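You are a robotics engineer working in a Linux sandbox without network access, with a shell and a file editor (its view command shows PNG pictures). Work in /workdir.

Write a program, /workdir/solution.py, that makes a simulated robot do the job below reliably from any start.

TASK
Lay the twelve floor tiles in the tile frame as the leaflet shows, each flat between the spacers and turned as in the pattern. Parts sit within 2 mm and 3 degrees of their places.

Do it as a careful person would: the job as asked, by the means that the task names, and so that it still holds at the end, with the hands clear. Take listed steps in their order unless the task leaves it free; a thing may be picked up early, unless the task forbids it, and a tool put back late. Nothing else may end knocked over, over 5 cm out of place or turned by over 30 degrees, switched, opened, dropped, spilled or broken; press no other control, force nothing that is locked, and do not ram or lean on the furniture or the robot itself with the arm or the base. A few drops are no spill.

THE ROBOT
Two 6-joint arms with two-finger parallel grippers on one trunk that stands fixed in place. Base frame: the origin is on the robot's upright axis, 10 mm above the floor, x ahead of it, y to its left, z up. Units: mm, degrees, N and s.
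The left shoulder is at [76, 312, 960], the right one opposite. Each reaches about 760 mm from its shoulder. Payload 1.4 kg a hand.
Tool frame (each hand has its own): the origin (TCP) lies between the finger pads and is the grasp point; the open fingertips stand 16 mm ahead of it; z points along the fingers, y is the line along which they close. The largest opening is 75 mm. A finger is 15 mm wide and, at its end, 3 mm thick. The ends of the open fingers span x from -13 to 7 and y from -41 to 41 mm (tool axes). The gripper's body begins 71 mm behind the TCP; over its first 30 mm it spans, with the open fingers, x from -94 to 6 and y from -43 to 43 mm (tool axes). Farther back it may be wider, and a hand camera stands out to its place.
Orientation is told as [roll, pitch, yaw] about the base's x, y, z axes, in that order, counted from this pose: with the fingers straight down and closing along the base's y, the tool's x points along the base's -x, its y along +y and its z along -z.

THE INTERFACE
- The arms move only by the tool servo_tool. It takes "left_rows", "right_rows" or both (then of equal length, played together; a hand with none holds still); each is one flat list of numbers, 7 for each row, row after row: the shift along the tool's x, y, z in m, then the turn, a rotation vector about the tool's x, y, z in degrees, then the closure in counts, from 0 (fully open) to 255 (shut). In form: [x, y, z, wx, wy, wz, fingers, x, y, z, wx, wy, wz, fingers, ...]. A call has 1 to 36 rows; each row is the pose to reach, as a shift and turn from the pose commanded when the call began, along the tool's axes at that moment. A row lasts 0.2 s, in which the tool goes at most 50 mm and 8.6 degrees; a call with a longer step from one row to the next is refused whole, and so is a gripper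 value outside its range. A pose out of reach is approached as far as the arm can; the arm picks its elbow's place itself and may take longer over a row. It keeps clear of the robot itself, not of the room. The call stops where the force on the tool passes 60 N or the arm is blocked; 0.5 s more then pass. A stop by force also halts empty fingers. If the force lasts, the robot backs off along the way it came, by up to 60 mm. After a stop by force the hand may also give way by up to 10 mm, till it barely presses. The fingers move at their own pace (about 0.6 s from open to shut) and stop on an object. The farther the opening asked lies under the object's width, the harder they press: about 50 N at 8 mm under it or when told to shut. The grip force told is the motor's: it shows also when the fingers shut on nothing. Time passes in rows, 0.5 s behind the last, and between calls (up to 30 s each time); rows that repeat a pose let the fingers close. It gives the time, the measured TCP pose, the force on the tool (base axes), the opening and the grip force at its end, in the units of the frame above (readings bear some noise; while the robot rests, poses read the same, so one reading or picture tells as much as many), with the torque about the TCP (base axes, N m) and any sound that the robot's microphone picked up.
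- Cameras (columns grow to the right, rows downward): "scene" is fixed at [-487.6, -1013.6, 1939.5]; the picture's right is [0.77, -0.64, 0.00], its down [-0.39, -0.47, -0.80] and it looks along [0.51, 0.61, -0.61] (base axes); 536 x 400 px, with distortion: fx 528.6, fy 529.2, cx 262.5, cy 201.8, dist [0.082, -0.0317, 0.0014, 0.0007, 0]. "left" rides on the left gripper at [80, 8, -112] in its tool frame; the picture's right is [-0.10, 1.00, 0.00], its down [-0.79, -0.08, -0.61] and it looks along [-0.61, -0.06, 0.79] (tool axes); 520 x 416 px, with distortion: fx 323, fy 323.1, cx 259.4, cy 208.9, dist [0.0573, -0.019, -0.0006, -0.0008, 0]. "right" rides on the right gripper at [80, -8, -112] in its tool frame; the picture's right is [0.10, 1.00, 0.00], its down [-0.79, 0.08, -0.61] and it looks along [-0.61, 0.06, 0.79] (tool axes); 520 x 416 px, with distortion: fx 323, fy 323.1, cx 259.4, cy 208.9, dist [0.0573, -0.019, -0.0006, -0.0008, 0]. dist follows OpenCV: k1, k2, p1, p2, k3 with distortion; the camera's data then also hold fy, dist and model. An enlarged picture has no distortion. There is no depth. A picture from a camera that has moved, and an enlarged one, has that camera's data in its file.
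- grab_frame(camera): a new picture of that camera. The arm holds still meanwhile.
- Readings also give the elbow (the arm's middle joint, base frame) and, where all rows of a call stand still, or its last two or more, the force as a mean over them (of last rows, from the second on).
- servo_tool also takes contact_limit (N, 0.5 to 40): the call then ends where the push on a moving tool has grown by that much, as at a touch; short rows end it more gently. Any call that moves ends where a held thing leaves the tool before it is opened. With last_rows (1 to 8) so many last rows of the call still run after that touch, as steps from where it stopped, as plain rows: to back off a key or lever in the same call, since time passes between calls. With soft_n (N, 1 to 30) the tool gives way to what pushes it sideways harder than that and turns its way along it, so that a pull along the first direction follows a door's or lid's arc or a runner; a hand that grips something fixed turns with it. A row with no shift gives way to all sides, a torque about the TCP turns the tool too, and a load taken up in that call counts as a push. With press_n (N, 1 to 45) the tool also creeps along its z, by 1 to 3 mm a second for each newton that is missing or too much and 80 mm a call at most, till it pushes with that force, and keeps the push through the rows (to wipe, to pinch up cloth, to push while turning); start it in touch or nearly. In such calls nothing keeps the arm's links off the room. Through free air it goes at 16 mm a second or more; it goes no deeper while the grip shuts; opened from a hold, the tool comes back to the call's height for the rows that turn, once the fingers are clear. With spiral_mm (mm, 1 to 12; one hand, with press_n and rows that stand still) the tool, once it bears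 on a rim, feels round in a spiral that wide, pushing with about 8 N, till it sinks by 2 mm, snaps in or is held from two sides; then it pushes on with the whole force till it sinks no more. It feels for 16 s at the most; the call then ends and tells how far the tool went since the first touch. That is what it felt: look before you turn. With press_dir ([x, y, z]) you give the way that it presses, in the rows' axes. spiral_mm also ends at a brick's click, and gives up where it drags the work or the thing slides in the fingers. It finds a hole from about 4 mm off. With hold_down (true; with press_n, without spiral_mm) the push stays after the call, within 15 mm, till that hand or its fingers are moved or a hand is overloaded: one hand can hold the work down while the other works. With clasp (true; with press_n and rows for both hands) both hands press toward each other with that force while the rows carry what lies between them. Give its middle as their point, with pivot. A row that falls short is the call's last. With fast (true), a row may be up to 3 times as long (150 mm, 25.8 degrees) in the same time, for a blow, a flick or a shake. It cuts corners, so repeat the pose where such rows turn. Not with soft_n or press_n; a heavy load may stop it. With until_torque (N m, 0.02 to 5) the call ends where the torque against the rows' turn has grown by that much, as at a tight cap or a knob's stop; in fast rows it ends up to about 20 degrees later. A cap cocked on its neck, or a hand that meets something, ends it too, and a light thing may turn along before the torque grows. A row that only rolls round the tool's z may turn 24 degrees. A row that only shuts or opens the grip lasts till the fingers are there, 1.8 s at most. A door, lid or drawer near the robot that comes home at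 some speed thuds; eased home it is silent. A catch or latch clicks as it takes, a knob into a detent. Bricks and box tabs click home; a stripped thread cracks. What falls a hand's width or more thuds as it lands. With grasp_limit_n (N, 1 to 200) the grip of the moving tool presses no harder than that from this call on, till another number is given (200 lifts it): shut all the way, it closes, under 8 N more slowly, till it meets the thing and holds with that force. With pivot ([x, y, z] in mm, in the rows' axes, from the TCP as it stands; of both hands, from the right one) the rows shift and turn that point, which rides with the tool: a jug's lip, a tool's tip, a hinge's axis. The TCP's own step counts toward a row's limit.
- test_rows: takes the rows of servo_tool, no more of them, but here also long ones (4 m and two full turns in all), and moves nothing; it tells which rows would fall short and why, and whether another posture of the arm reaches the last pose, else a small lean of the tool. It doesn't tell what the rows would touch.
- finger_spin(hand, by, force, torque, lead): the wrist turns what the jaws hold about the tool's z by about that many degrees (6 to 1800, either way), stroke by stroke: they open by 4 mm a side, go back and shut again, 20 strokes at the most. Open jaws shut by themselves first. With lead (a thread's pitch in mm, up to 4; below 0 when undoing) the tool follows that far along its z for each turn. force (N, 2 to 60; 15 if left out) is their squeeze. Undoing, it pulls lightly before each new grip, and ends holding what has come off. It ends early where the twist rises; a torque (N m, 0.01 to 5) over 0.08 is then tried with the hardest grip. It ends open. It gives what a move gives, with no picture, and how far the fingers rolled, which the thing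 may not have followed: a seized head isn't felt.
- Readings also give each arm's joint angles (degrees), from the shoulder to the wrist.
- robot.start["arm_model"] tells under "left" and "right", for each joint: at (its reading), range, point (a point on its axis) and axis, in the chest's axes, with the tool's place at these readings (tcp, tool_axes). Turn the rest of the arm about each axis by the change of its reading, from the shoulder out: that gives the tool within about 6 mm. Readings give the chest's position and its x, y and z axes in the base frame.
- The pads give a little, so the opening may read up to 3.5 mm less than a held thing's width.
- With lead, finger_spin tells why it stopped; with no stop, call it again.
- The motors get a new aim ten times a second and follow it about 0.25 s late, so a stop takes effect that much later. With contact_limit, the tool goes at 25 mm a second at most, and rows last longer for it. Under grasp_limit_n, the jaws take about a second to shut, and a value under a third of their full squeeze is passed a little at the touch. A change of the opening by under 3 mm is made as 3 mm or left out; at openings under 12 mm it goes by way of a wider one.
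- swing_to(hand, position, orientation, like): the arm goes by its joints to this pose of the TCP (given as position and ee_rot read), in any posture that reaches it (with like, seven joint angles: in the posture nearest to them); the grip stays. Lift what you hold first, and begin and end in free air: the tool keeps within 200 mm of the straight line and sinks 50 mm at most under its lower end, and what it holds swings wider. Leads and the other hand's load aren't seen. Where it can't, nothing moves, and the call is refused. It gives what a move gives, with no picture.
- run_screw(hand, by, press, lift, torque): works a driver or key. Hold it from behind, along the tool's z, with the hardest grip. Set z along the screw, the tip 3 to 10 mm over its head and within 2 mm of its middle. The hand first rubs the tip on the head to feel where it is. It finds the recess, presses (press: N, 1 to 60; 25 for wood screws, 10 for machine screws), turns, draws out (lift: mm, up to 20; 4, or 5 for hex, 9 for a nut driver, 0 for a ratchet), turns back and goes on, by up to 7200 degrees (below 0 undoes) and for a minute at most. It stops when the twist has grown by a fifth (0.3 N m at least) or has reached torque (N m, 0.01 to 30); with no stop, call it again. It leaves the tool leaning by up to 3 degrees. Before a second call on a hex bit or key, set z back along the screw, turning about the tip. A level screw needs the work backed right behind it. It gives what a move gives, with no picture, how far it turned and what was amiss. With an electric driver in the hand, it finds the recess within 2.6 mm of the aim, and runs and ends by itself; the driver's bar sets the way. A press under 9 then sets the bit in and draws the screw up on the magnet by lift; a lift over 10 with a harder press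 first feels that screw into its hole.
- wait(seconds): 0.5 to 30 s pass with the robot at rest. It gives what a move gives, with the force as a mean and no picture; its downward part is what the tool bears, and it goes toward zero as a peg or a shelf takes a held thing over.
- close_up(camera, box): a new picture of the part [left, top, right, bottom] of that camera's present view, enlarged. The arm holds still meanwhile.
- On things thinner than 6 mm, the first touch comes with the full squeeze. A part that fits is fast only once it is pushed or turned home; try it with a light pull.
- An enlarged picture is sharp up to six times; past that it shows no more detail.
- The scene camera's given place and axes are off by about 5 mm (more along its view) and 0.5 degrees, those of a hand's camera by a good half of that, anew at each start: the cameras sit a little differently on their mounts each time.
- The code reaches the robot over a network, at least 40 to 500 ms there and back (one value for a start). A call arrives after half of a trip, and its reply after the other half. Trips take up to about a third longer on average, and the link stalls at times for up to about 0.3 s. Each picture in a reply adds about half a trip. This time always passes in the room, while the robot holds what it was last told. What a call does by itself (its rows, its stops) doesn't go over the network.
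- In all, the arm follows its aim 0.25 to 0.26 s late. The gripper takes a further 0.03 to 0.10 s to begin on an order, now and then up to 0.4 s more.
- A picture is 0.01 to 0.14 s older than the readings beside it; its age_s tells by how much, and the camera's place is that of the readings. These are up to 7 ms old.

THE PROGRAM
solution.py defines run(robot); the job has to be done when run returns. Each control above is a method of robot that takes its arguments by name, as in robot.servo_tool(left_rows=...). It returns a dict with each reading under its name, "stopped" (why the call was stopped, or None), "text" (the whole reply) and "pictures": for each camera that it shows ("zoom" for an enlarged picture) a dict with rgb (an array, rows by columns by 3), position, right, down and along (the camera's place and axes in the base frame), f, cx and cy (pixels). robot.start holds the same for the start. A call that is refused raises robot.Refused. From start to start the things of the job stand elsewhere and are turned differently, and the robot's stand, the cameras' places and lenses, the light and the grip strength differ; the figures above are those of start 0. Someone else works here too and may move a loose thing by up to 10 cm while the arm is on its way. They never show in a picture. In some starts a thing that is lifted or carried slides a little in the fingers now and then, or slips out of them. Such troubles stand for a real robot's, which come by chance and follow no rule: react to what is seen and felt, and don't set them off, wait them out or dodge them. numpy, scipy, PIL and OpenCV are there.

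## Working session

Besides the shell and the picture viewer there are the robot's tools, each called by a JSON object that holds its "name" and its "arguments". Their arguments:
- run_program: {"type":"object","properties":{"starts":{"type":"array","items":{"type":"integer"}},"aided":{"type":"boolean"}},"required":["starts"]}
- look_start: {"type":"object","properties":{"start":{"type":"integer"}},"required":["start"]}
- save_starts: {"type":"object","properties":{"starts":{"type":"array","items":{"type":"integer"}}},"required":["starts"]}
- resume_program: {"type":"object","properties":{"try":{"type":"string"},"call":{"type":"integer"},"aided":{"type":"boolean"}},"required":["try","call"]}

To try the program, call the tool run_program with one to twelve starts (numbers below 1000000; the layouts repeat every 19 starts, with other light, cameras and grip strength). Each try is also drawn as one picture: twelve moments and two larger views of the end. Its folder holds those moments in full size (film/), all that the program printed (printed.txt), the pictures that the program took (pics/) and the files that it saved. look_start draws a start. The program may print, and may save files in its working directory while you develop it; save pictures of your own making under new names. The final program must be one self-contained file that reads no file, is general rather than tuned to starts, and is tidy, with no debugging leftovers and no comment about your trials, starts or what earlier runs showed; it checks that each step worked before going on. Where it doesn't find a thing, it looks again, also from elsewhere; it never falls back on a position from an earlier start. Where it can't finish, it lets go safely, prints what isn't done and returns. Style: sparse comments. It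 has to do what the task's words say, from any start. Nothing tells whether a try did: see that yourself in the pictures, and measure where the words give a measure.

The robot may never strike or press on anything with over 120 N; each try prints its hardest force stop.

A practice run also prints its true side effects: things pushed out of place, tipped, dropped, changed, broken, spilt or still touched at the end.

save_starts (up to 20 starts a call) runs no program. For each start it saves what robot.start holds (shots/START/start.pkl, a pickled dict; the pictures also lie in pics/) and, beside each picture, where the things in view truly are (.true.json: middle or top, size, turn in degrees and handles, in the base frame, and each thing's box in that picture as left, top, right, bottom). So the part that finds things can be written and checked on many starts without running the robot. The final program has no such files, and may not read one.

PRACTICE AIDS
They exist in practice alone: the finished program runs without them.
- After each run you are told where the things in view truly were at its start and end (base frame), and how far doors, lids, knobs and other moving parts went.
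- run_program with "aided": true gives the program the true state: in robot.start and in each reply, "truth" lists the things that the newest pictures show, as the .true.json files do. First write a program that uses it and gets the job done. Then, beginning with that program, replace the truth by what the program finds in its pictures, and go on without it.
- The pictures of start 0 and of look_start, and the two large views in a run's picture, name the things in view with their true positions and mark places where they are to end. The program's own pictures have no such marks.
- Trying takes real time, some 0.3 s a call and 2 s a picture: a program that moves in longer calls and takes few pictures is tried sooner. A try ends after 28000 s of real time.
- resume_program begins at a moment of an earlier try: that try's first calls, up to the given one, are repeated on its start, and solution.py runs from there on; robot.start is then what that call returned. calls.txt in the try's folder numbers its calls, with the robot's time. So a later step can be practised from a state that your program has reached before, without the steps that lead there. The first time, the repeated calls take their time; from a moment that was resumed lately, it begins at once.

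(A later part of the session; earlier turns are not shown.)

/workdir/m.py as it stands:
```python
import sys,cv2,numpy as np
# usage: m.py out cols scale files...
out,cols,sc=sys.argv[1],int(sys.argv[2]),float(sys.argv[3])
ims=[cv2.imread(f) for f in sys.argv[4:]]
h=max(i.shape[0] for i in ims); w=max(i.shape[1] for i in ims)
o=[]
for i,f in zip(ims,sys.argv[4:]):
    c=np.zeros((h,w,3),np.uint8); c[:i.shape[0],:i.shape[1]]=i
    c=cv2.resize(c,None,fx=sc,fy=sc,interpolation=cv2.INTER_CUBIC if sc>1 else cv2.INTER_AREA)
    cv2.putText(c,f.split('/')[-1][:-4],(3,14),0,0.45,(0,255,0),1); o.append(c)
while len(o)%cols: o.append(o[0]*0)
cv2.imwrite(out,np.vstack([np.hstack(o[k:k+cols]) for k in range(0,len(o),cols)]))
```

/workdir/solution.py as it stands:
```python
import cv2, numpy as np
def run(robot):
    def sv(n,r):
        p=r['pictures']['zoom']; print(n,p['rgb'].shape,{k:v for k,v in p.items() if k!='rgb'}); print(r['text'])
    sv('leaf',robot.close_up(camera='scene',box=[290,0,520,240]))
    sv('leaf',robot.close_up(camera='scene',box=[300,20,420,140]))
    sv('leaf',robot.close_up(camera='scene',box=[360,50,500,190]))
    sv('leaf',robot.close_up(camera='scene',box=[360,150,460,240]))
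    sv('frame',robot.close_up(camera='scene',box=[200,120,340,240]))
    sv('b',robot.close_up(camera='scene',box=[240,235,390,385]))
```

View /workdir/v/a.png

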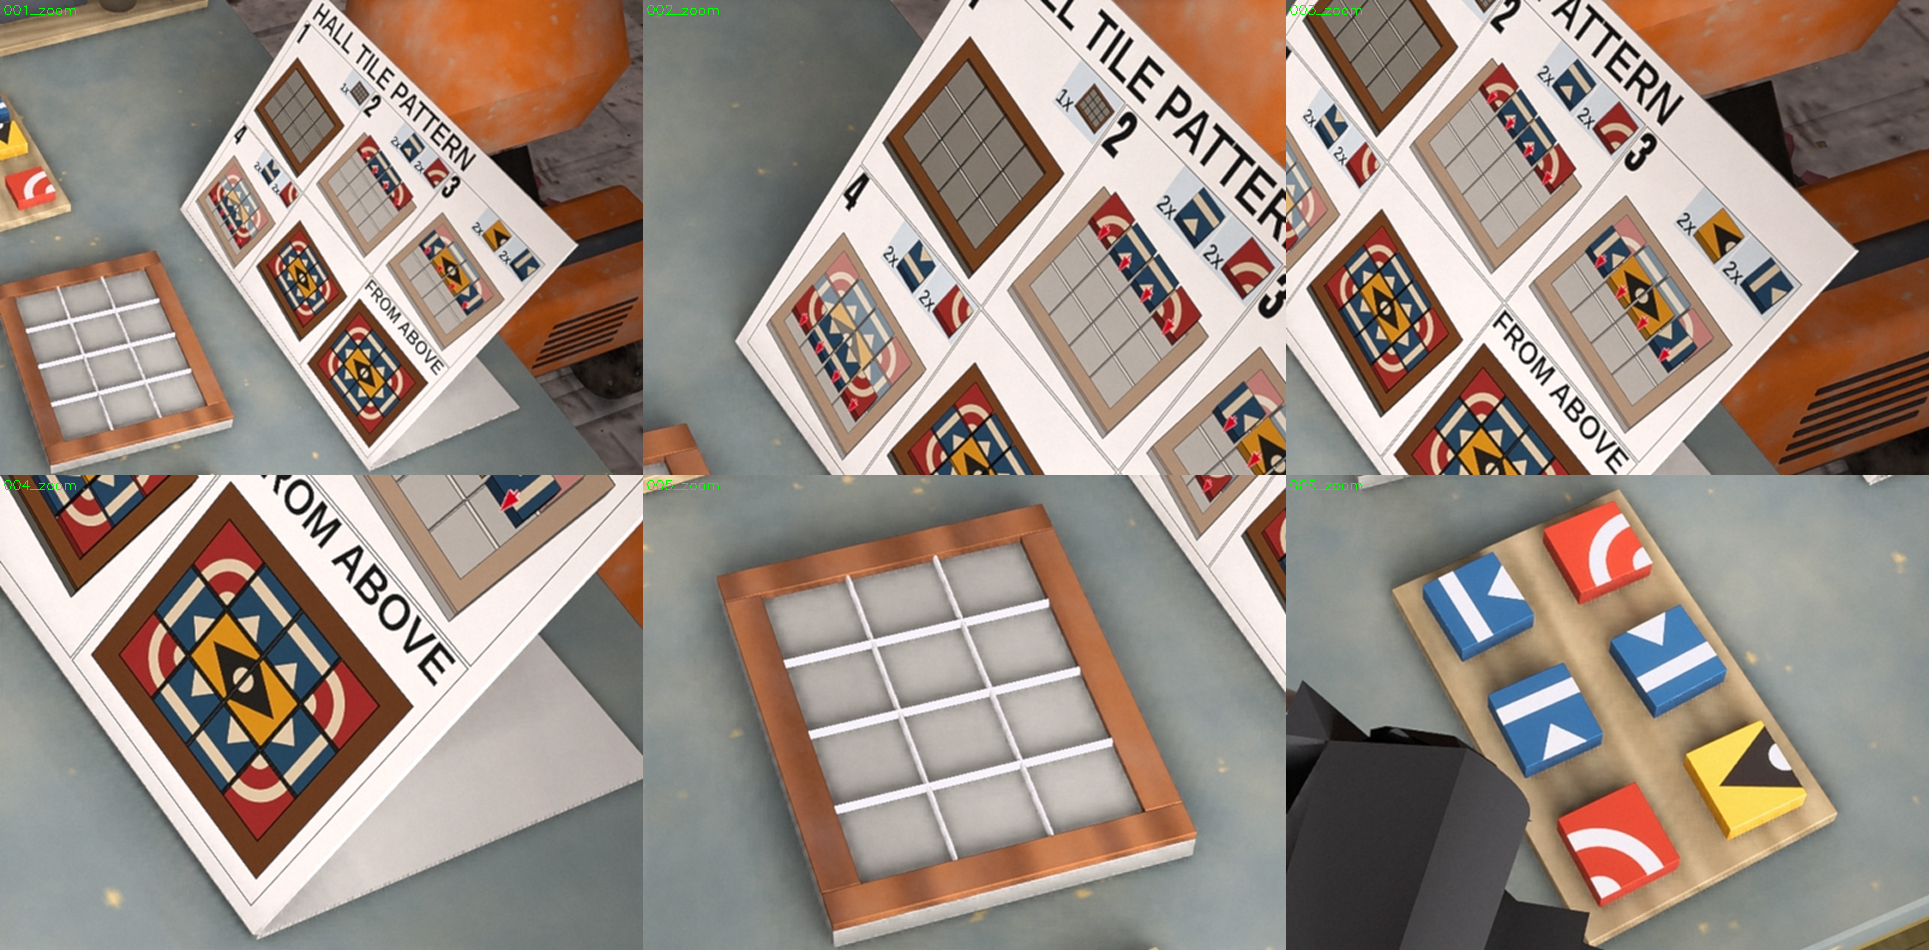

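```bash
cd /workdir; cat > kin0.py <<'E'
import pickle,numpy as np,json
np.set_printoptions(precision=2,suppress=True)
for s in (0,1,5):
  d=pickle.load(open(f'shots/{s}/start.pkl','rb'))
  for h in ('left','right'):
    m=d['arm_model'][h]; P=np.array(m['point']); A=np.array(m['axis']); T=np.array(m['tcp']); R=np.array(m['tool_axes'])
    n=A[1]
    def pl(v): return v-n*(v@n)
    # intersection of axis5 and axis6
    t=np.linalg.lstsq(np.c_[A[5],-A[6]],P[6]-P[5],rcond=None)[0]; W=P[5]+t[0]*A[5]; W2=P[6]+t[1]*A[6]
    print(s,h,m['at'],'sh off',np.linalg.norm(pl(P[1]-P[0])[:2]),'L1',np.linalg.norm(pl(P[3]-P[1])),'L2',np.linalg.norm(pl(P[4]-P[3])),'L3',np.linalg.norm(pl(W-P[4])),(W-P[4])@A[5],'gap',np.linalg.norm(W-W2),'W off plane',(W-P[0])@n,'W in tool',R@(W-T),R.T@(W-T))
for s in range(19):
    T={}
    for c in ('scene','left','right'):
        for x in json.load(open(f'shots/{s}/pics/000_{c}.true.json'))['things']:
            T[(x['name'],tuple(x['centre']))]=x
    print(s,' '.join(f"{x['name'][0]}({x['centre'][0]:.0f},{x['centre'][1]:.0f},{x['yaw']:.0f},t{x['tilt']})" for x in sorted(T.values(),key=lambda x:-x['centre'][1]) if 'tile' in x['name'] and 'board' not in x['name']))
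    print('    ',[(x['name'],x['centre'],x['size']) for x in T.values() if 'tile' not in x['name']], set(tuple(x['size']) for x in T.values()))
E
python3 kin0.py
```

```text
0 left [-35.75, 23.49, 0.0, 83.02, 72.85, 90.63, -35.12] sh off 19.983217868044743 L1 263.96122174424113 L2 252.25879568034009 L3 73.94709363720305 0.06917316898729278 gap 0.007821475116865768 W off plane 0.019976331514894453 W in tool [ -44.06    0.04 -166.36] [ -43.12    0.04 -166.6 ]
0 right [-32.97, 5.81, 0.0, 98.13, 75.92, 90.29, -32.48] sh off 20.02623263494362 L1 263.95221043944434 L2 252.24261780637138 L3 73.99507671631488 -0.0695760256256494 gap 0.03892715631608687 W off plane -0.020479999999986342 W in tool [ -43.99   -0.09 -166.34] [ -44.24   -0.09 -166.28]
1 left [-25.96, 6.69, 0.0, 101.55, 72.79, 90.48, -25.45] sh off 19.992163700696572 L1 263.9940283837173 L2 252.2524726960115 L3 74.00118155585787 -0.0023169824661871266 gap 0.004333677630412198 W off plane -0.0008071945529017981 W in tool [ -44.     -0.02 -166.32] [ -50.59   -0.05 -164.44]
1 right [-40.57, 4.47, 0.0, 98.91, 76.24, 90.41, -40.0] sh off 20.000996794239224 L1 264.0021949724148 L2 252.20848164921887 L3 73.95888844370866 -0.04966949386197721 gap 0.03266975573208082 W off plane -0.03228000000004061 W in tool [ -44.02   -0.04 -166.34] [ -43.91   -0.04 -166.37]
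5 left [-28.22, 24.84, 0.0, 80.61, 73.97, 90.53, -27.68] sh off 19.952908461598668 L1 264.06296496033474 L2 252.1741642009008 L3 74.00688270409096 -0.033198267754066646 gap 0.04735515283897197 W off plane -0.028149710108692674 W in tool [ -43.93   -0.05 -166.3 ] [ -42.35   -0.05 -166.71]
5 right [11.76, 15.93, 0.0, 83.65, 80.35, 89.56, 11.64] sh off 20.024225899003874 L1 264.0285181898212 L2 252.2373583333288 L3 74.05146727501688 -0.01637474558954593 gap 0.023911007228360474 W off plane 0.010520000000002624 W in tool [ -43.95   -0.04 -166.27] [ -44.05   -0.04 -166.25]
0 b(510,571,-178,t0) r(428,569,0,t0) y(512,489,1,t0) b(430,487,-89,t0) r(514,407,1,t0) b(432,405,-88,t0) t(469,175,-96,t0) r(530,-110,-1,t0) b(448,-110,93,t0) b(531,-191,-177,t0) b(449,-192,-1,t0) y(532,-273,-1,t0) r(464,-277,168,t0)
     [] {(49.0, 49.0, 16.0), (240.0, 160.0, 12.0), (252.0, 199.0, 21.0)}
1 b(488,508,-61,t0) r(409,486,2,t0) y(496,409,3,t0) b(427,400,104,t0) r(501,327,3,t0) b(419,322,-86,t0) t(489,54,172,t0) r(578,-144,-89,t0) b(493,-162,92,t0) b(493,-244,-2,t0) b(575,-245,-178,t0) r(492,-326,-91,t0) y(587,-331,-125,t0)
     [] {(49.0, 49.0, 16.0), (240.0, 160.0, 12.0), (252.0, 199.0, 21.0)}
2 r(471,518,-9,t0) b(552,506,173,t0) b(459,436,-98,t0) y(540,424,-8,t0) r(528,343,-8,t0) b(462,338,-6,t0) t(505,116,-88,t0) b(399,-169,85,t0) r(481,-178,-9,t0) b(390,-251,-9,t0) b(471,-260,175,t0) r(381,-332,-98,t0) y(482,-334,157,t0)
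     [] {(49.0, 49.0, 16.0), (240.0, 160.0, 12.0), (252.0, 199.0, 21.0)}
3 b(545,439,-179,t0) r(463,438,-1,t0) y(546,357,0,t0) b(464,356,-90,t0) r(547,275,0,t0) b(465,274,-89,t0) t(530,36,-77,t0) b(452,-222,88,t0) r(534,-228,-6,t0) b(446,-303,-6,t0) b(527,-310,178,t0) r(439,-385,-95,t0) y(521,-392,-6,t0)
     [('green plug', [508.0, 725.0, 766.0], [13.0, 13.0, 48.0])] {(13.0, 13.0, 48.0), (49.0, 49.0, 16.0), (240.0, 160.0, 12.0), (252.0, 199.0, 21.0)}
4 r(379,605,-1,t0) b(461,604,-179,t0) y(456,532,-67,t0) b(379,523,-90,t0) r(478,429,149,t0) b(374,406,-94,t0) t(463,204,171,t0) b(419,-77,91,t0) r(501,-78,-3,t0) b(490,-157,-64,t0) b(418,-159,-3,t0) y(499,-242,-3,t0) r(412,-264,85,t0)
     [] {(49.0, 49.0, 16.0), (240.0, 160.0, 12.0), (252.0, 199.0, 21.0)}
5 b(494,529,-3,t0) r(430,516,-5,t0) y(506,429,-4,t0) b(413,428,48,t0) r(501,347,-4,t0) b(412,329,-22,t0) t(487,77,-62,t0) r(480,-168,0,t0) b(382,-174,-4,t0) b(482,-250,-176,t0) b(400,-252,0,t0) y(484,-332,0,t0) r(402,-334,-89,t0)
     [] {(49.0, 49.0, 16.0), (240.0, 160.0, 12.0), (252.0, 199.0, 21.0)}
6 r(521,425,25,t0) b(607,399,176,t0) b(534,342,161,t0) y(600,318,-5,t0) b(511,243,-94,t0) r(593,236,-5,t0) t(559,44,91,t0) b(488,-277,77,t0) r(579,-300,156,t0) b(466,-356,-17,t0) b(545,-378,167,t0) r(444,-435,-106,t0) y(523,-457,-17,t0)
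     [] {(49.0, 49.0, 16.0), (240.0, 160.0, 12.0), (252.0, 199.0, 21.0)}
7 r(449,480,-2,t0) b(531,478,180,t0) b(447,398,-91,t0) y(529,396,-1,t0) r(539,319,-29,t0) b(445,316,-90,t0) t(500,33,41,t0) b(501,-209,59,t0) r(570,-254,-35,t0) b(457,-278,-35,t0) b(526,-323,149,t0) r(416,-365,-29,t0) y(481,-392,-35,t0)
     [] {(49.0, 49.0, 16.0), (240.0, 160.0, 12.0), (252.0, 199.0, 21.0)}
8 b(527,481,-178,t0) r(445,480,0,t0) y(528,413,91,t0) b(446,398,-89,t0) r(529,317,1,t0) b(447,316,-88,t0) t(519,44,-95,t0) r(522,-182,3,t0) b(441,-188,97,t0) b(529,-264,-173,t0) b(447,-270,3,t0) y(535,-345,3,t0) r(454,-352,-86,t0)
     [] {(49.0, 49.0, 16.0), (240.0, 160.0, 12.0), (252.0, 199.0, 21.0)}
9 r(466,484,-7,t0) b(558,467,-56,t0) b(458,402,-96,t0) y(539,394,-6,t0) r(530,325,-7,t0) b(449,320,-95,t0) t(486,54,-94,t0) b(402,-157,86,t0) r(483,-166,-8,t0) b(393,-239,-8,t0) b(474,-248,176,t0) r(384,-320,-97,t0) y(465,-329,-8,t0)
     [] {(49.0, 49.0, 16.0), (240.0, 160.0, 12.0), (252.0, 199.0, 21.0)}
10 b(554,593,180,t0) r(459,592,-177,t0) b(471,513,-91,t0) y(553,511,-1,t0) b(469,431,-90,t0) r(551,429,-1,t0) t(509,154,16,t0) b(468,-99,88,t0) r(550,-104,-6,t0) b(463,-181,-6,t0) b(545,-186,178,t0) r(458,-262,-95,t0) y(540,-267,-6,t0)
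     [] {(49.0, 49.0, 16.0), (240.0, 160.0, 12.0), (252.0, 199.0, 21.0)}
11 r(460,478,-9,t0) b(541,467,173,t0) b(449,396,-98,t0) y(530,385,-8,t0) b(438,315,-97,t0) r(519,304,-8,t0) t(461,85,-90,t0) t(719,-99,-97,t0) b(393,-168,43,t0) r(469,-186,-3,t0) b(386,-267,-3,t0) b(468,-268,-179,t0) r(385,-349,-92,t0) y(470,-368,159,t0)
     [] {(420.0, 193.0, 265.0), (49.0, 49.0, 16.0), (240.0, 160.0, 12.0), (252.0, 199.0, 21.0)}
12 r(432,604,-1,t0) b(514,604,-179,t0) b(432,522,-90,t0) y(514,522,0,t0) b(433,440,-89,t0) r(515,440,0,t0) t(521,147,95,t0) b(402,-84,100,t0) r(477,-89,112,t0) b(413,-165,6,t0) b(483,-167,-76,t0) y(506,-236,6,t0) r(419,-263,8,t0)
     [] {(49.0, 49.0, 16.0), (240.0, 160.0, 12.0), (252.0, 199.0, 21.0)}
13 b(465,582,-176,t0) r(383,578,2,t0) y(458,507,17,t0) b(387,496,-87,t0) r(473,418,3,t0) b(391,414,-86,t0) t(463,155,91,t0) r(574,-38,-63,t0) b(482,-48,100,t0) b(575,-118,-170,t0) b(503,-138,-73,t0) y(586,-199,6,t0) r(505,-211,-83,t0)
     [('green plug', [358.0, 888.0, 757.0], [13.0, 13.0, 48.0])] {(13.0, 13.0, 48.0), (49.0, 49.0, 16.0), (240.0, 160.0, 12.0), (252.0, 199.0, 21.0)}
14 r(413,598,-82,t0) b(477,588,-173,t0) y(485,507,6,t0) b(404,498,-84,t0) r(494,425,6,t0) b(412,417,-83,t0) t(475,189,69,t0) b(472,-91,88,t0) r(553,-97,-6,t0) b(557,-168,18,t0) b(466,-173,-6,t0) r(466,-246,-148,t0) y(541,-261,-6,t0)
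     [] {(49.0, 49.0, 16.0), (240.0, 160.0, 12.0), (252.0, 199.0, 21.0)}
15 b(461,588,-178,t0) r(384,574,85,t0) y(462,506,1,t0) b(380,504,-89,t0) r(464,424,1,t0) b(387,405,-125,t0) t(458,132,175,t0) b(439,-113,81,t0) r(520,-128,-13,t0) b(424,-193,-13,t0) b(505,-208,171,t0) r(413,-283,95,t0) y(501,-298,-172,t0)
     [] {(49.0, 49.0, 16.0), (240.0, 160.0, 12.0), (252.0, 199.0, 21.0)}
16 r(444,479,56,t0) b(525,455,175,t0) b(425,390,-11,t0) y(517,373,-6,t0) b(427,300,-95,t0) r(509,292,-6,t0) t(472,68,-66,t0) r(463,-189,-65,t0) b(381,-192,79,t0) b(382,-262,-114,t0) b(443,-290,169,t0) y(433,-375,-146,t0) r(342,-375,-164,t0)
     [] {(49.0, 49.0, 16.0), (240.0, 160.0, 12.0), (252.0, 199.0, 21.0)}
17 r(459,415,-7,t0) b(540,407,175,t0) b(450,333,-96,t0) y(537,311,-164,t0) b(429,260,-5,t0) r(523,243,-6,t0) t(460,-7,-92,t0) b(382,-243,85,t0) r(464,-252,-9,t0) b(440,-319,-96,t0) b(373,-324,-9,t0) r(364,-406,-98,t0) y(445,-415,-9,t0)
     [('green plug', [511.0, 715.0, 760.0], [13.0, 13.0, 48.0])] {(13.0, 13.0, 48.0), (49.0, 49.0, 16.0), (240.0, 160.0, 12.0), (252.0, 199.0, 21.0)}
18 r(456,526,-2,t0) b(538,525,-180,t0) b(455,444,-91,t0) y(537,443,-1,t0) b(454,362,-90,t0) r(536,361,-1,t0) t(482,135,-114,t0) b(465,-125,172,t0) r(554,-160,-17,t0) b(454,-218,-17,t0) b(533,-239,167,t0) r(419,-289,-160,t0) y(512,-319,-17,t0)
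     [] {(49.0, 49.0, 16.0), (240.0, 160.0, 12.0), (252.0, 199.0, 21.0)}
```

```bash
cd /workdir; cat > kin.py <<'E'
import numpy as np
from scipy.spatial.transform import Rotation as Rot
R0=np.diag([-1.,1,-1])
def rz(a): return Rot.from_euler('z',a,degrees=True).as_matrix()
def ry(a): return Rot.from_euler('y',a,degrees=True).as_matrix()
def tool(yaw,lean): return rz(yaw)@ry(-lean)@R0
def ik(h,p,R):
    b=np.array([60,300 if h=='left' else -300,960.])
    W=p+R@np.array([-44,0,-166.3])-b
    az=np.arctan2(W[1],W[0]); u=np.array([np.cos(az),np.sin(az),0]); n=np.array([-u[1],u[0],0])
    a=R[:,2]; side=np.degrees(np.arcsin(a@n)); ap=a-n*(a@n); ap/=np.linalg.norm(ap)
    Q=W-74*ap; r=Q@u-20; z=Q[2]; D=np.hypot(r,z)
    c=(264**2+252.2**2-D*D)/(2*264*252.2)
    inner=np.degrees(np.arccos(np.clip(c,-1,1)))
    el=np.degrees(np.arctan2(z,r))+np.degrees(np.arccos(np.clip((264**2+D*D-252.2**2)/(2*264*D),-1,1)))
    fore=el-(180-inner)  # elevation of elbow->wrist
    pit=np.degrees(np.arctan2(ap[2],ap@u))
    ax5=np.cross(n,ap); ax5=ax5 if (np.cross(ap,n)@ax5)>0 else -ax5
    ax5=np.cross(ap,n)
    roll=np.degrees(np.arctan2(np.cross(ax5,-R[:,0])@(-a),ax5@(-R[:,0])))
    return dict(D=D,az=np.degrees(az),sh=90-el,inner=inner,wr=fore-pit,side=side,roll=roll)
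if __name__=='__main__':
    import pickle,json
    for s in (0,1,5):
        d=pickle.load(open(f'shots/{s}/start.pkl','rb'))
        for h in ('left','right'):
            R=Rot.from_euler('xyz',d[h+'_ee_rot'],degrees=True).as_matrix()@R0
            print(d[h+'_joint angles'],{k:round(v,1) for k,v in ik(h,np.array(d[h+'_position']),R).items()})
E
python3 kin.py
```

```text
[-35.7, 23.5, 0.0, 83.0, 72.9, 90.6, -35.1] {'D': np.float64(425.0), 'az': np.float64(35.7), 'sh': np.float64(23.5), 'inner': np.float64(110.8), 'wr': np.float64(86.6), 'side': np.float64(0.6), 'roll': np.float64(-35.1)}
[-33.0, 5.8, 0.0, 98.1, 75.9, 90.3, -32.5] {'D': np.float64(382.4), 'az': np.float64(-33.0), 'sh': np.float64(5.8), 'inner': np.float64(95.6), 'wr': np.float64(89.6), 'side': np.float64(-0.3), 'roll': np.float64(32.5)}
[-26.0, 6.7, 0.0, 101.6, 72.8, 90.5, -25.5] {'D': np.float64(371.8), 'az': np.float64(26.0), 'sh': np.float64(6.6), 'inner': np.float64(92.1), 'wr': np.float64(86.5), 'side': np.float64(0.5), 'roll': np.float64(-25.5)}
[-40.6, 4.5, 0.0, 98.9, 76.2, 90.4, -40.0] {'D': np.float64(380.0), 'az': np.float64(-40.5), 'sh': np.float64(4.4), 'inner': np.float64(94.8), 'wr': np.float64(90.0), 'side': np.float64(-0.5), 'roll': np.float64(39.9)}
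[-28.2, 24.8, 0.0, 80.6, 74.0, 90.5, -27.7] {'D': np.float64(430.8), 'az': np.float64(28.2), 'sh': np.float64(24.8), 'inner': np.float64(113.1), 'wr': np.float64(87.7), 'side': np.float64(0.5), 'roll': np.float64(-27.7)}
[11.8, 15.9, 0.0, 83.6, 80.3, 89.6, 11.6] {'D': np.float64(423.2), 'az': np.float64(11.7), 'sh': np.float64(15.9), 'inner': np.float64(110.1), 'wr': np.float64(94.1), 'side': np.float64(0.5), 'roll': np.float64(-11.6)}
```

```bash
cd /workdir; cat > reach.py <<'E'
from kin import *
import json
def minlean(h,p,yaw,Dmax=505):
    for l in sorted(range(-40,61,1),key=abs):
        k=ik(h,p,tool(yaw,l))
        if k['D']<=Dmax and abs(k['roll'])<112 and k['wr']<100: return l
    return 99
for s in range(19):
    T={}
    for c in ('scene','left','right'):
        for x in json.load(open(f'shots/{s}/pics/000_{c}.true.json'))['things']:
            T[(x['name'],tuple(x['centre']))]=x
    F=[x for x in T.values() if x['name']=='tile frame'][0]
    print(s,F['centre'],F['yaw'])
    for j in range(3):
        row=[]
        for i in range(4):
            p=np.array(F['centre'])+rz(F['yaw'])@np.array([(i-1.5)*53,(j-1)*53,25])
            o=[]
            for h in ('left','right'):
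                o.append(h[0]+'/'.join(f"{min((minlean(h,p,F['yaw']+90*k+180*m) for m in (0,1)),key=abs):3d}" for k in (0,1)))
            row.append(' '.join(o))
        print('    ',' | '.join(row))
    o=[]
    for x in T.values():
        if x['size'][0]==49:
            h='left' if x['centre'][1]>F['centre'][1] else 'right'
            o.append(h[0]+'/'.join(f"{min((minlean(h,np.array(x['centre'])+[0,0,15],x['yaw']+90*k+180*m) for m in (0,1)),key=abs)}" for k in (0,1)))
    print('   picks',sorted(o))
E
python3 reach.py
```

```text
0 [469.0, 175.0, 741.0] -96.0
     l  0/  0 r 52/ 99 | l  0/  0 r 38/ 99 | l  0/  0 r 26/ 36 | l  0/  0 r 13/ 14
     l  0/  0 r 99/ 99 | l  0/  0 r 48/ 99 | l  0/  0 r 35/ 46 | l  0/  0 r 23/ 26
     l  0/  0 r 99/ 99 | l  0/  0 r 99/ 99 | l  0/  2 r 48/ 57 | l  0/  5 r 36/ 38
   picks ['l0/0', 'l0/0', 'l0/0', 'l0/0', 'l12/-11', 'l3/0', 'r0/0', 'r0/0', 'r0/0', 'r0/0', 'r1/0', 'r7/0']
1 [489.0, 54.0, 756.0] 172.0
     l 19/ 99 r 57/ 56 | l  7/  0 r 46/ 40 | l  0/  0 r 35/ 28 | l  0/  0 r 24/ 19
     l 23/ 99 r 41/ 44 | l 10/  0 r 29/ 29 | l  0/  0 r 17/ 16 | l  0/  0 r  5/  7
     l 28/ 99 r 28/ 33 | l 16/ -1 r 16/ 17 | l  3/  0 r  4/  4 | l  0/  0 r  0/  0
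   picks ['l0/0', 'l0/0', 'l0/0', 'l0/0', 'l0/0', 'l0/0', 'r-13/16', 'r0/0', 'r0/0', 'r0/0', 'r10/0', 'r14/13']
2 [505.0, 116.0, 753.0] -88.0
     l  0/  0 r 45/ 53 | l  0/  0 r 33/ 34 | l  0/  0 r 22/ 21 | l  0/  0 r 10/ 10
     l  0/  0 r 99/ 99 | l  0/  0 r 49/ 46 | l  0/  3 r 38/ 33 | l 10/ 10 r 27/ 22
     l  0/  7 r 99/ 99 | l  0/ 11 r 99/ 59 | l -2/ 16 r 99/ 45 | l-16/ 23 r 52/ 34
   picks ['l0/0', 'l0/0', 'l0/0', 'l0/0', 'l14/-14', 'l4/0', 'r0/0', 'r0/0', 'r0/0', 'r0/0', 'r0/0', 'r0/0']
3 [530.0, 36.0, 758.0] -77.0
     l  0/  0 r 32/ 24 | l  0/  0 r -4/ 16 | l 11/ 11 r  0/ 10 | l 23/ 27 r  0/  6
     l  0/  2 r 99/ 36 | l 11/ 11 r 57/ 28 | l 23/ 23 r 55/ 23 | l 35/ 38 r 99/ 19
     l 16/ 14 r 99/ 49 | l 28/ 23 r 99/ 41 | l 39/ 35 r 99/ 35 | l 50/ 49 r 99/ 31
   picks ['l0/0', 'l0/0', 'l0/0', 'l3/0', 'l3/0', 'l7/0', 'r0/0', 'r0/0', 'r0/0', 'r0/0', 'r0/0', 'r1/0']
4 [463.0, 204.0, 751.0] 171.0
     l  4/  0 r 99/ 99 | l  0/  0 r 99/ 99 | l  0/  0 r 99/ 55 | l  0/  0 r 99/ 47
     l  4/  0 r 99/ 99 | l  0/  0 r 99/ 51 | l  0/  0 r 99/ 41 | l  0/  0 r 99/ 34
     l  6/  0 r 99/ 50 | l  0/  0 r 54/ 38 | l  0/  0 r-28/ 28 | l  0/  0 r-17/ 21
   picks ['l0/0', 'l0/0', 'l0/0', 'l0/0', 'l0/0', 'l6/4', 'r0/0', 'r0/0', 'r0/0', 'r0/0', 'r0/0', 'r3/0']
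5 [487.0, 77.0, 742.0] -62.0
     l  0/  0 r -5/ 16 | l  0/  0 r  0/ 12 | l  0/  0 r  0/  8 | l 12/  0 r  0/  6
     l  0/  0 r 99/ 29 | l  0/  0 r 99/ 24 | l  6/  3 r 99/ 21 | l 18/-16 r 99/ 19
     l  0/  0 r 99/ 42 | l  2/  1 r 99/ 37 | l 14/ 15 r 99/ 33 | l 26/ 35 r 99/ 31
   picks ['l0/0', 'l0/0', 'l0/0', 'l0/0', 'l0/0', 'l2/0', 'r0/0', 'r0/0', 'r0/0', 'r0/0', 'r0/0', 'r0/0']
6 [559.0, 44.0, 751.0] 91.0
     l 99/ 47 r 99/ 35 | l 99/ 37 r 99/ 43 | l 99/ 30 r 99/ 54 | l 99/ 25 r 99/ 99
     l 47/ 34 r-18/ 23 | l-25/ 25 r 46/ 30 | l -7/ 18 r 55/ 40 | l  0/ 13 r 99/ 54
     l 26/ 22 r 10/ 10 | l 14/ 13 r 22/ 18 | l  1/  6 r 33/ 28 | l  0/  0 r 44/ 41
   picks ['l0/0', 'l0/0', 'l0/0', 'l14/99', 'l15/99', 'l19/99', 'r0/0', 'r0/0', 'r0/0', 'r10/0', 'r3/0', 'r4/0']
7 [500.0, 33.0, 751.0] 41.0
     l 99/ 17 r  1/  0 | l 99/ 20 r 13/ 32 | l 99/ 24 r 26/ 99 | l 99/ 29 r 39/ 99
     l  0/  5 r  0/  0 | l  0/  7 r 12/ 99 | l  0/ 11 r 24/ 99 | l -3/ 17 r 37/ 99
     l  0/  0 r  0/  0 | l  0/  0 r 12/ 99 | l  0/  0 r 24/ 99 | l  0/  4 r 37/ 99
   picks ['l0/0', 'l0/0', 'l0/0', 'l0/0', 'l0/0', 'l6/0', 'r0/0', 'r0/0', 'r0/0', 'r0/0', 'r0/0', 'r8/7']
8 [519.0, 44.0, 747.0] -95.0
     l  0/  0 r 33/ 39 | l  0/  0 r 21/ 22 | l  0/  2 r  9/  9 | l  9/ 10 r  0/  0
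     l  0/  5 r 47/ 51 | l  0/  9 r 35/ 34 | l -2/ 15 r 24/ 21 | l 30/ 22 r 12/ 11
     l 99/ 18 r 99/ 99 | l 53/ 22 r 54/ 46 | l 55/ 27 r 43/ 33 | l 60/ 34 r 32/ 24
   picks ['l0/0', 'l0/0', 'l0/0', 'l0/0', 'l0/1', 'l6/0', 'r0/0', 'r0/0', 'r0/0', 'r0/0', 'r0/0', 'r0/0']
9 [486.0, 54.0, 754.0] -94.0
     l  0/  0 r 28/ 34 | l  0/  0 r 16/ 17 | l  0/  0 r  3/  3 | l  0/  1 r  0/  0
     l  0/  0 r 40/ 45 | l  0/  1 r 28/ 28 | l  3/  6 r 16/ 16 | l 15/ 14 r  4/  5
     l  0/  9 r 55/ 57 | l  0/ 13 r 44/ 40 | l -8/ 19 r 33/ 27 | l-33/ 26 r 21/ 18
   picks ['l0/0', 'l0/0', 'l0/0', 'l0/0', 'l0/12', 'l3/0', 'r0/0', 'r0/0', 'r0/0', 'r0/0', 'r0/0', 'r0/0']
10 [509.0, 154.0, 757.0] 16.0
     l  0/  0 r 17/ -9 | l  0/  0 r 29/ 55 | l 12/ 12 r 42/ 99 | l 24/ 31 r 56/ 99
     l  0/  0 r 25/ 33 | l  0/  0 r 37/ 99 | l  4/  0 r 50/ 99 | l 16/-13 r 99/ 99
     l  0/  0 r 35/ 44 | l  0/  0 r 47/ 99 | l  0/  0 r 99/ 99 | l 10/  0 r 99/ 99
   picks ['l0/0', 'l0/0', 'l15/0', 'l25/-28', 'l4/0', 'l8/0', 'r0/0', 'r0/0', 'r0/0', 'r1/0', 'r13/-5', 'r5/0']
11 [461.0, 85.0, 748.0] -90.0
     l  0/  0 r 28/ 35 | l  0/  0 r 16/ 17 | l  0/  0 r  4/  3 | l  0/  0 r  0/  0
     l  0/  0 r 40/ 46 | l  0/  0 r 28/ 29 | l  0/  0 r 17/ 16 | l  1/  4 r  4/  6
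     l  0/  0 r 56/ 58 | l  0/  3 r 44/ 41 | l -6/  9 r 33/ 28 | l 19/ 16 r 22/ 18
   picks ['l0/0', 'l0/0', 'l0/0', 'l0/0', 'l0/0', 'l8/0', 'r0/0', 'r0/0', 'r0/0', 'r0/0', 'r0/0', 'r0/0']
12 [521.0, 147.0, 751.0] 95.0
     l-17/ 23 r 99/ 44 | l -5/ 17 r 99/ 56 | l  0/ 12 r 99/ 99 | l  0/  9 r 99/ 99
     l 11/ 11 r 45/ 32 | l  0/  4 r 55/ 42 | l  0/  0 r 99/ 57 | l  0/  0 r 99/ 99
     l  0/  0 r 23/ 20 | l  0/  0 r 34/ 30 | l  0/  0 r 46/ 44 | l  0/  0 r 58/ 99
   picks ['l0/0', 'l0/0', 'l0/0', 'l0/0', 'l18/22', 'l7/0', 'r0/0', 'r0/0', 'r0/0', 'r0/0', 'r0/0', 'r0/0']
13 [463.0, 155.0, 749.0] 91.0
     l -2/  8 r 39/ 32 | l  0/  2 r 50/ 46 | l  0/  0 r 99/ 99 | l  0/  0 r 99/ 99
     l  0/  0 r 22/ 20 | l  0/  0 r 33/ 34 | l  0/  0 r 45/ 52 | l  0/  0 r 58/ 99
     l  0/  0 r  8/  8 | l  0/  0 r 20/ 22 | l  0/  0 r 32/ 41 | l  0/  0 r 45/ 99
   picks ['l0/0', 'l0/0', 'l0/0', 'l0/0', 'l0/0', 'l3/0', 'r0/0', 'r0/0', 'r0/3', 'r14/99', 'r17/99', 'r99/24']
14 [475.0, 189.0, 752.0] 69.0
     l  0/  1 r 29/ 52 | l  0/  1 r 41/ 99 | l  0/  2 r 56/ 99 | l  0/  5 r 99/ 99
     l  0/  0 r 22/-33 | l  0/  0 r 35/ 99 | l  0/  0 r 48/ 99 | l  0/  0 r 99/ 99
     l  0/  0 r 18/-27 | l  0/  0 r 30/ 99 | l  0/  0 r 43/ 99 | l  0/  0 r 59/ 99
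   picks ['l0/0', 'l0/0', 'l0/0', 'l0/0', 'l0/0', 'l7/-4', 'r0/0', 'r0/0', 'r0/0', 'r1/0', 'r14/-8', 'r9/0']
15 [458.0, 132.0, 751.0] 175.0
     l  5/  0 r 99/ 99 | l  0/  0 r 99/ 49 | l  0/  0 r 57/ 37 | l  0/  0 r-35/ 29
     l  8/  0 r 54/ 51 | l  0/  0 r 43/ 36 | l  0/  0 r 32/ 25 | l  0/  0 r 21/ 17
     l 12/  0 r 37/ 39 | l  0/  0 r 26/ 25 | l  0/  0 r 14/ 13 | l  0/  0 r  1/  4
   picks ['l0/0', 'l0/0', 'l0/0', 'l0/0', 'l0/0', 'l3/0', 'r0/0', 'r0/0', 'r0/0', 'r0/0', 'r0/0', 'r2/0']
16 [472.0, 68.0, 751.0] -66.0
     l  0/  0 r -5/ 14 | l  0/  0 r  0/  8 | l  0/  0 r  0/  4 | l  9/  0 r  0/  1
     l  0/  0 r-40/ 26 | l  0/  0 r-32/ 21 | l  3/  0 r-29/ 17 | l 16/ 19 r 99/ 14
     l  0/  0 r 99/ 39 | l  0/  0 r 99/ 33 | l 12/ 13 r 99/ 29 | l 24/ 30 r 99/ 26
   picks ['l0/0', 'l0/0', 'l0/0', 'l0/0', 'l0/0', 'l3/0', 'r0/0', 'r0/0', 'r0/0', 'r0/0', 'r0/0', 'r0/0']
17 [460.0, -7.0, 752.0] -92.0
     l  0/  0 r  8/  8 | l  0/  0 r  0/  0 | l  0/  0 r  0/  0 | l  9/  9 r  0/  0
     l  0/  0 r 20/ 20 | l  0/  2 r  8/  8 | l 10/ 11 r  0/  0 | l 22/ 21 r  0/  0
     l  0/  8 r 35/ 32 | l-15/ 14 r 24/ 20 | l 29/ 23 r 12/ 12 | l 39/ 33 r  0/  5
   picks ['l0/0', 'l0/0', 'l0/0', 'l0/0', 'l0/0', 'l4/0', 'r0/0', 'r0/0', 'r0/0', 'r0/0', 'r0/0', 'r0/0']
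18 [482.0, 135.0, 747.0] -114.0
     l  0/  0 r 48/ 99 | l  0/  0 r 34/ 99 | l  0/  0 r 21/ 99 | l  0/  0 r  9/  0
     l  0/  0 r 53/ 99 | l  0/  0 r 38/ 99 | l  0/  0 r 26/ 99 | l  0/  0 r 13/  0
     l  0/  9 r 99/ 99 | l  0/  8 r 45/ 99 | l  0/  7 r 32/ 99 | l  0/  8 r 20/ -9
   picks ['l0/0', 'l0/0', 'l0/0', 'l1/0', 'l13/0', 'l5/0', 'r0/0', 'r0/0', 'r0/0', 'r0/0', 'r0/0', 'r8/7']
```

```bash
cd /workdir; cat > explib.py <<'E'
import numpy as np, pickle, cv2
from scipy.spatial.transform import Rotation as Rot
np.set_printoptions(precision=2,suppress=True,linewidth=160)
R0=np.diag([-1.,1,-1])
def rz(a): return Rot.from_euler('z',a,degrees=True).as_matrix()
def ry(a): return Rot.from_euler('y',a,degrees=True).as_matrix()
def rx(a): return Rot.from_euler('x',a,degrees=True).as_matrix()
def tool(yaw,lean=0): return rz(yaw)@ry(-lean)@R0
def rv(R): return Rot.from_matrix(R).as_rotvec(degrees=True)
def mat(v): return Rot.from_rotvec(v,degrees=True).as_matrix()
LOG=[]
class Arm:
    def __init__(s,robot,h):
        s.r=robot; s.h=h; s.take(robot.start); s.cp,s.cR=s.p.copy(),s.R.copy(); s.g=0
    def take(s,d):
        s.d=d; s.p=np.array(d[s.h+'_position']); s.R=Rot.from_euler('xyz',d[s.h+'_ee_rot'],degrees=True).as_matrix()@R0
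        s.F=np.array(d[s.h+'_force']); s.w=d[s.h+'_width']
    def move(s,p=None,R=None,g=None,step=30,hold=0,tag='',**kw):
        p=s.cp if p is None else np.array(p,float); R=s.cR if R is None else R
        if g is not None: s.g=g
        dp=s.cR.T@(p-s.cp); w=rv(s.cR.T@R)
        n=int(max(1,np.ceil(np.linalg.norm(dp)/step),np.ceil(np.linalg.norm(w)/8)))
        rows=[]
        for k in list(range(1,n+1))+[n]*hold: rows+=[*(dp*k/n/1000),*(w*k/n),s.g]
        d=s.r.servo_tool(**{s.h+'_rows':[float(x) for x in rows]},**kw)
        s.cp,s.cR=p.copy(),R.copy(); s.take(d)
        LOG.append(dict(kind='move',h=s.h,cp=s.cp,cR=s.cR,tag=tag,d=d))
        print(f"{tag:8s} {s.h[0]} t={d['time_s']:.1f} cmd",s.cp,'err',s.p-s.cp,'rot',rv(s.R@s.cR.T),'F',s.F,'w',s.w,d[s.h+'_gripper_force'],d['stopped'] or '')
        return d
def pic(robot,cam,box=None,tag=''):
    d=robot.grab_frame(camera=cam) if box is None else robot.close_up(camera=cam,box=[int(x) for x in box])
    LOG.append(dict(kind='pic',cam=cam,tag=tag,d=d)); return d
def save(): pickle.dump(LOG,open('log.pkl','wb'))
def proj(p,X):
    c=np.array([p['right'],p['down'],p['along']])@(np.array(X)-p['position'])
    return np.array([p['cx']+p['f']*c[0]/c[2],p['cy']+p['f']*c[1]/c[2]]),c[2]
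def zoom_at(robot,cam,p,X,mm,tag=''):
    (u,v),z=proj(p,X); r=mm*p['f']/z/2
    return pic(robot,cam,[u-r*1.3,v-r,u+r*1.3,v+r],tag)
E
cat > e1.py <<'E'
def run(robot):
  try:
    L=Arm(robot,'left'); Rr=Arm(robot,'right')
    sc=robot.start['pictures']['scene']
    d=L.move(hold=1); print(d['text']); print(list(d.keys()), d['pictures'].keys())
    L.move([400,100,900],tool(0)); d=pic(robot,'left'); print(d['text']); print(d.keys()); print(d['truth'])
    L.move([430,44,830],tool(0)); pic(robot,'left')
    L.move([450,44,800],tool(-5)); pic(robot,'left'); pic(robot,'left',[160,110,360,270]); pic(robot,'left',[215,150,305,220])
    L.move(g=255,hold=4); pic(robot,'left'); pic(robot,'left',[200,130,320,226])
    zoom_at(robot,'scene',sc,L.p+[-20,0,50],260)
    zoom_at(robot,'scene',sc,L.p,120)
    L.move([380,100,900],tool(0),g=80)
    Rr.move([380,-200,900],tool(90,30))
    d=pic(robot,'right'); p=d['pictures']['right']
    zoom_at(robot,'right',p,L.p+[0,0,50],240)
    zoom_at(robot,'right',p,L.p,70)
    for i in range(8): L.move(L.cp+[1,0,0],tag='x+1')
    for i in range(8): L.move(L.cp+[-1,0,0],tag='x-1')
    for i in range(8): L.move(L.cp+[0,1,0],tag='y+1')
    for i in range(8): L.move(L.cp+[0,-1,0],tag='y-1')
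    for i in range(8): L.move(L.cp+[0,0,-2],tag='z-2')
    for i in range(8): L.move(L.cp+[0,0,2],tag='z+2')
    for i in range(3): L.move(hold=3,tag='hold')
    d=robot.swing_to(hand='left',position=[380,100,900],orientation=[0,0,0]); print(d['text'])
  finally: save()
E
cat explib.py e1.py > solution.py
```

```text
(no output)
```

{"name": "run_program", "arguments": {"starts": [8], "aided": true}}

```text
start 8: the program crashed; ended at 20 s after 18 calls; force stops 0; side effects: none; picture: runs/004_start8/film.png
truly, at the start (base frame, mm): tile frame middle [519.0, 44.0, 747.0], turned -95.0 degrees; red corner tile middle [522.0, -182.0, 756.0], turned 3.0 degrees; blue border tile middle [446.0, 398.0, 756.0], turned -89.0 degrees; blue border tile middle [529.0, -264.0, 756.0], turned -173.0 degrees; red corner tile middle [445.0, 480.0, 756.0], turned 0.0 degrees; blue border tile middle [447.0, 316.0, 756.0], turned -88.0 degrees; yellow centre tile middle [535.0, -345.0, 756.0], turned 3.0 degrees; yellow centre tile middle [528.0, 413.0, 756.0], turned 91.0 degrees; blue border tile middle [441.0, -188.0, 756.0], turned 97.0 degrees; red corner tile middle [454.0, -352.0, 756.0], turned -86.0 degrees; blue border tile middle [527.0, 481.0, 756.0], turned -178.0 degrees; blue border tile middle [447.0, -270.0, 756.0], turned 3.0 degrees; red corner tile middle [529.0, 317.0, 756.0], turned 1.0 degrees; first tile board middle [487.0, 399.0, 742.0], turned -89.0 degrees; second tile board middle [488.0, -267.0, 742.0], turned -85.0 degrees
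truly, at the end (base frame, mm): tile frame middle [519.0, 44.0, 747.0], turned -95.0 degrees; red corner tile middle [522.0, -182.0, 756.0], turned 3.0 degrees; blue border tile middle [446.0, 398.0, 756.0], turned -89.0 degrees; blue border tile middle [529.0, -264.0, 756.0], turned -173.0 degrees; red corner tile middle [445.0, 480.0, 756.0], turned 0.0 degrees; blue border tile middle [447.0, 316.0, 756.0], turned -88.0 degrees; yellow centre tile middle [535.0, -345.0, 756.0], turned 3.0 degrees; yellow centre tile middle [528.0, 413.0, 756.0], turned 91.0 degrees; blue border tile middle [441.0, -188.0, 756.0], turned 97.0 degrees; red corner tile middle [454.0, -352.0, 756.0], turned -86.0 degrees; blue border tile middle [527.0, 481.0, 756.0], turned -178.0 degrees; blue border tile middle [447.0, -270.0, 756.0], turned 3.0 degrees; second tile board middle [488.0, -267.0, 742.0], turned -85.0 degrees; first tile board middle [487.0, 399.0, 742.0], turned -89.0 degrees; tile leaflet middle [797.0, 20.0, 869.0], turned -88.0 degrees
.0, 49.0, 16.0], 'yaw': -86.0, 'tilt': 0, 'foot_top_z': [748.0, 764.0]}, {'name': 'blue border tile', 'centre': [527.0, 481.0, 756.0], 'size': [49.0, 49.0, 16.0], 'yaw': -178.0, 'tilt': 0, 'foot_top_z': [748.0, 764.0]}, {'name': 'blue border tile', 'centre': [447.0, -270.0, 756.0], 'size': [49.0, 49.0, 16.0], 'yaw': 3.0, 'tilt': 0, 'foot_top_z': [748.0, 764.0]}, {'name': 'red corner tile', 'centre': [529.0, 317.0, 756.0], 'size': [49.0, 49.0, 16.0], 'yaw': 1.0, 'tilt': 0, 'foot_top_z': [748.0, 764.0]}, {'name': 'first tile board', 'centre': [487.0, 399.0, 742.0], 'size': [240.0, 160.0, 12.0], 'yaw': -89.0, 'tilt': 0, 'foot_top_z': [736.0, 748.0]}, {'name': 'tile leaflet', 'centre': [797.0, 20.0, 869.0], 'size': [420.0, 193.0, 265.0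], 'yaw': -88.0, 'tilt': 0, 'foot_top_z': [736.0, 1002.0]}, {'name': 'second tile board', 'centre': [488.0, -267.0, 742.0], 'size': [240.0, 160.0, 12.0], 'yaw': -85.0, 'tilt': 0, 'foot_top_z': [736.0, 748.0]}]
         l t=6.4 cmd [430.  44. 830.] err [-3.9  3.1  2.1] rot [-0.2  0.8 -0.2] F [-7.3  5.  -0.4] w 75.0 0.1 
         l t=8.1 cmd [450.  44. 800.] err [-5.1 -2.1  4.9] rot [-0.47  0.44  0.9 ] F [-9.5  5.2 -0.7] w 75.0 0.1 
         l t=11.8 cmd [450.  44. 800.] err [-0.4 -3.9  6.7] rot [-0.82 -0.23  0.1 ] F [-10.5   5.    0. ] w 0.0 35.9 
         l t=15.5 cmd [380. 100. 900.] err [ 4.8 -4.1 -6.5] rot [-0.6   0.01 -1.  ] F [ 4.5 -3.2  1.2] w 51.9 0.0 
         r t=18.7 cmd [ 380. -200.  900.] err [-10.2  -6.3   0.4] rot [-1.35  1.87 -2.07] F [-4.8  0.2 -2.4] w 75.0 0.2 
Traceback (most recent call last):
  File "solution.py", line 54, in run
    zoom_at(robot,'right',p,L.p+[0,0,50],240)
    ~~~~~~~^^^^^^^^^^^^^^^^^^^^^^^^^^^^^^^^^^
  File "solution.py", line 39, in zoom_at
    return pic(robot,cam,[u-r*1.3,v-r,u+r*1.3,v+r],tag)
  File "solution.py", line 31, in pic
    d=robot.grab_frame(camera=cam) if box is None else robot.close_up(camera=cam,box=[int(x) for x in box])
                                                       ~~~~~~~~~~~~~~^^^^^^^^^^^^^^^^^^^^^^^^^^^^^^^^^^^^^^
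Refused: 431 is not a number from 0 to 416
```

```bash
cd /workdir; cut -c1-300 runs/004_start8/printed.txt | head -70; ls runs/004_start8 runs/004_start8/pics; python3 m.py v/a.png 3 1.15 runs/004_start8/pics/00[1-9]*.png
```

```text
         l t=1.1 cmd [287.7 423.6 951.3] err [ 0.  -0.1  0. ] rot [ 0.1  0.  -0. ] F [ 0.4 -0.3  0.8] w 75.0 0.0 
time_s: 1.1
left_position: [287.7, 423.5, 951.3]
left_ee_rot: [0.4, 0.7, 0.3]
left_force: [0.4, -0.3, 0.8]
left_mean force: [-0.18, -0.06, -0.14]
left_moment: [-0.01, -0.01, 0.0]
left_width: 75.0
left_gripper_force: 0.0
left_joint angles: [-24.2, 6.6, 0.0, 104.3, 69.6, 90.6, -23.9]
left_elbow: [106.1, 320.9, 1222.0]
right_position: [232.1, -496.2, 1008.1]
right_ee_rot: [-0.6, 0.1, -0.4]
right_force: [-1.2, 0.5, 0.1]
right_mean force: [-0.11, 0.09, -0.07]
right_moment: [0.03, 0.0, 0.0]
right_width: 75.0
right_gripper_force: 0.0
right_joint angles: [-42.0, 4.3, 0.0, 93.8, 81.6, 90.5, -41.6]
right_elbow: [89.9, -327.1, 1223.1]
left joints allow a turn about the tool's z of: [90.0, -150.0]
chest position: [0.2, -0.0, 960.0]
chest axes: [[1.0, 0.0, 0.0], [0.0, 1.0, 0.0], [0.0, 0.0, 1.0]]
['stopped', 'text', 'time_s', 'left_position', 'left_ee_rot', 'left_force', 'left_mean force', 'left_moment', 'left_width', 'left_gripper_force', 'left_joint angles', 'left_elbow', 'right_position', 'right_ee_rot', 'right_force', 'right_mean force', 'right_moment', 'right_width', 'right_gripper_forc
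         l t=4.3 cmd [400. 100. 900.] err [-0.4  2.1  1.8] rot [-1.   -0.69 -0.81] F [-6.5  1.8 -2. ] w 75.0 0.1 
taken
dict_keys(['stopped', 'text', 'taken', 'truth', 'pictures'])
[{'name': 'tile frame', 'centre': [519.0, 44.0, 747.0], 'size': [252.0, 199.0, 21.0], 'yaw': -95.0, 'tilt': 0, 'foot_top_z': [736.0, 757.0]}, {'name': 'red corner tile', 'centre': [522.0, -182.0, 756.0], 'size': [49.0, 49.0, 16.0], 'yaw': 3.0, 'tilt': 0, 'foot_top_z': [748.0, 764.0]}, {'name': 'blue
         l t=6.4 cmd [430.  44. 830.] err [-3.9  3.1  2.1] rot [-0.2  0.8 -0.2] F [-7.3  5.  -0.4] w 75.0 0.1 
         l t=8.1 cmd [450.  44. 800.] err [-5.1 -2.1  4.9] rot [-0.47  0.44  0.9 ] F [-9.5  5.2 -0.7] w 75.0 0.1 
         l t=11.8 cmd [450.  44. 800.] err [-0.4 -3.9  6.7] rot [-0.82 -0.23  0.1 ] F [-10.5   5.    0. ] w 0.0 35.9 
         l t=15.5 cmd [380. 100. 900.] err [ 4.8 -4.1 -6.5] rot [-0.6   0.01 -1.  ] F [ 4.5 -3.2  1.2] w 51.9 0.0 
         r t=18.7 cmd [ 380. -200.  900.] err [-10.2  -6.3   0.4] rot [-1.35  1.87 -2.07] F [-4.8  0.2 -2.4] w 75.0 0.2 
Traceback (most recent call last):
  File "solution.py", line 54, in run
    zoom_at(robot,'right',p,L.p+[0,0,50],240)
    ~~~~~~~^^^^^^^^^^^^^^^^^^^^^^^^^^^^^^^^^^
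  File "solution.py", line 39, in zoom_at
    return pic(robot,cam,[u-r*1.3,v-r,u+r*1.3,v+r],tag)
  File "solution.py", line 31, in pic
    d=robot.grab_frame(camera=cam) if box is None else robot.close_up(camera=cam,box=[int(x) for x in box])
                                                       ~~~~~~~~~~~~~~^^^^^^^^^^^^^^^^^^^^^^^^^^^^^^^^^^^^^^
Refused: 431 is not a number from 0 to 416
runs/004_start8:
calls.txt
film
film.png
log.pkl
pics
printed.txt
solution.py

runs/004_start8/pics:
000_left.json
000_left.png
000_right.json
000_right.png
000_scene.json
000_scene.png
003_left.json
003_left.png
006_left.json
006_left.png
008_left.json
008_left.png
009_zoom.json
009_zoom.png
010_zoom.json
010_zoom.png
013_left.json
013_left.png
014_zoom.json
014_zoom.png
015_zoom.json
015_zoom.png
016_zoom.json
016_zoom.png
020_right.json
020_right.png
```

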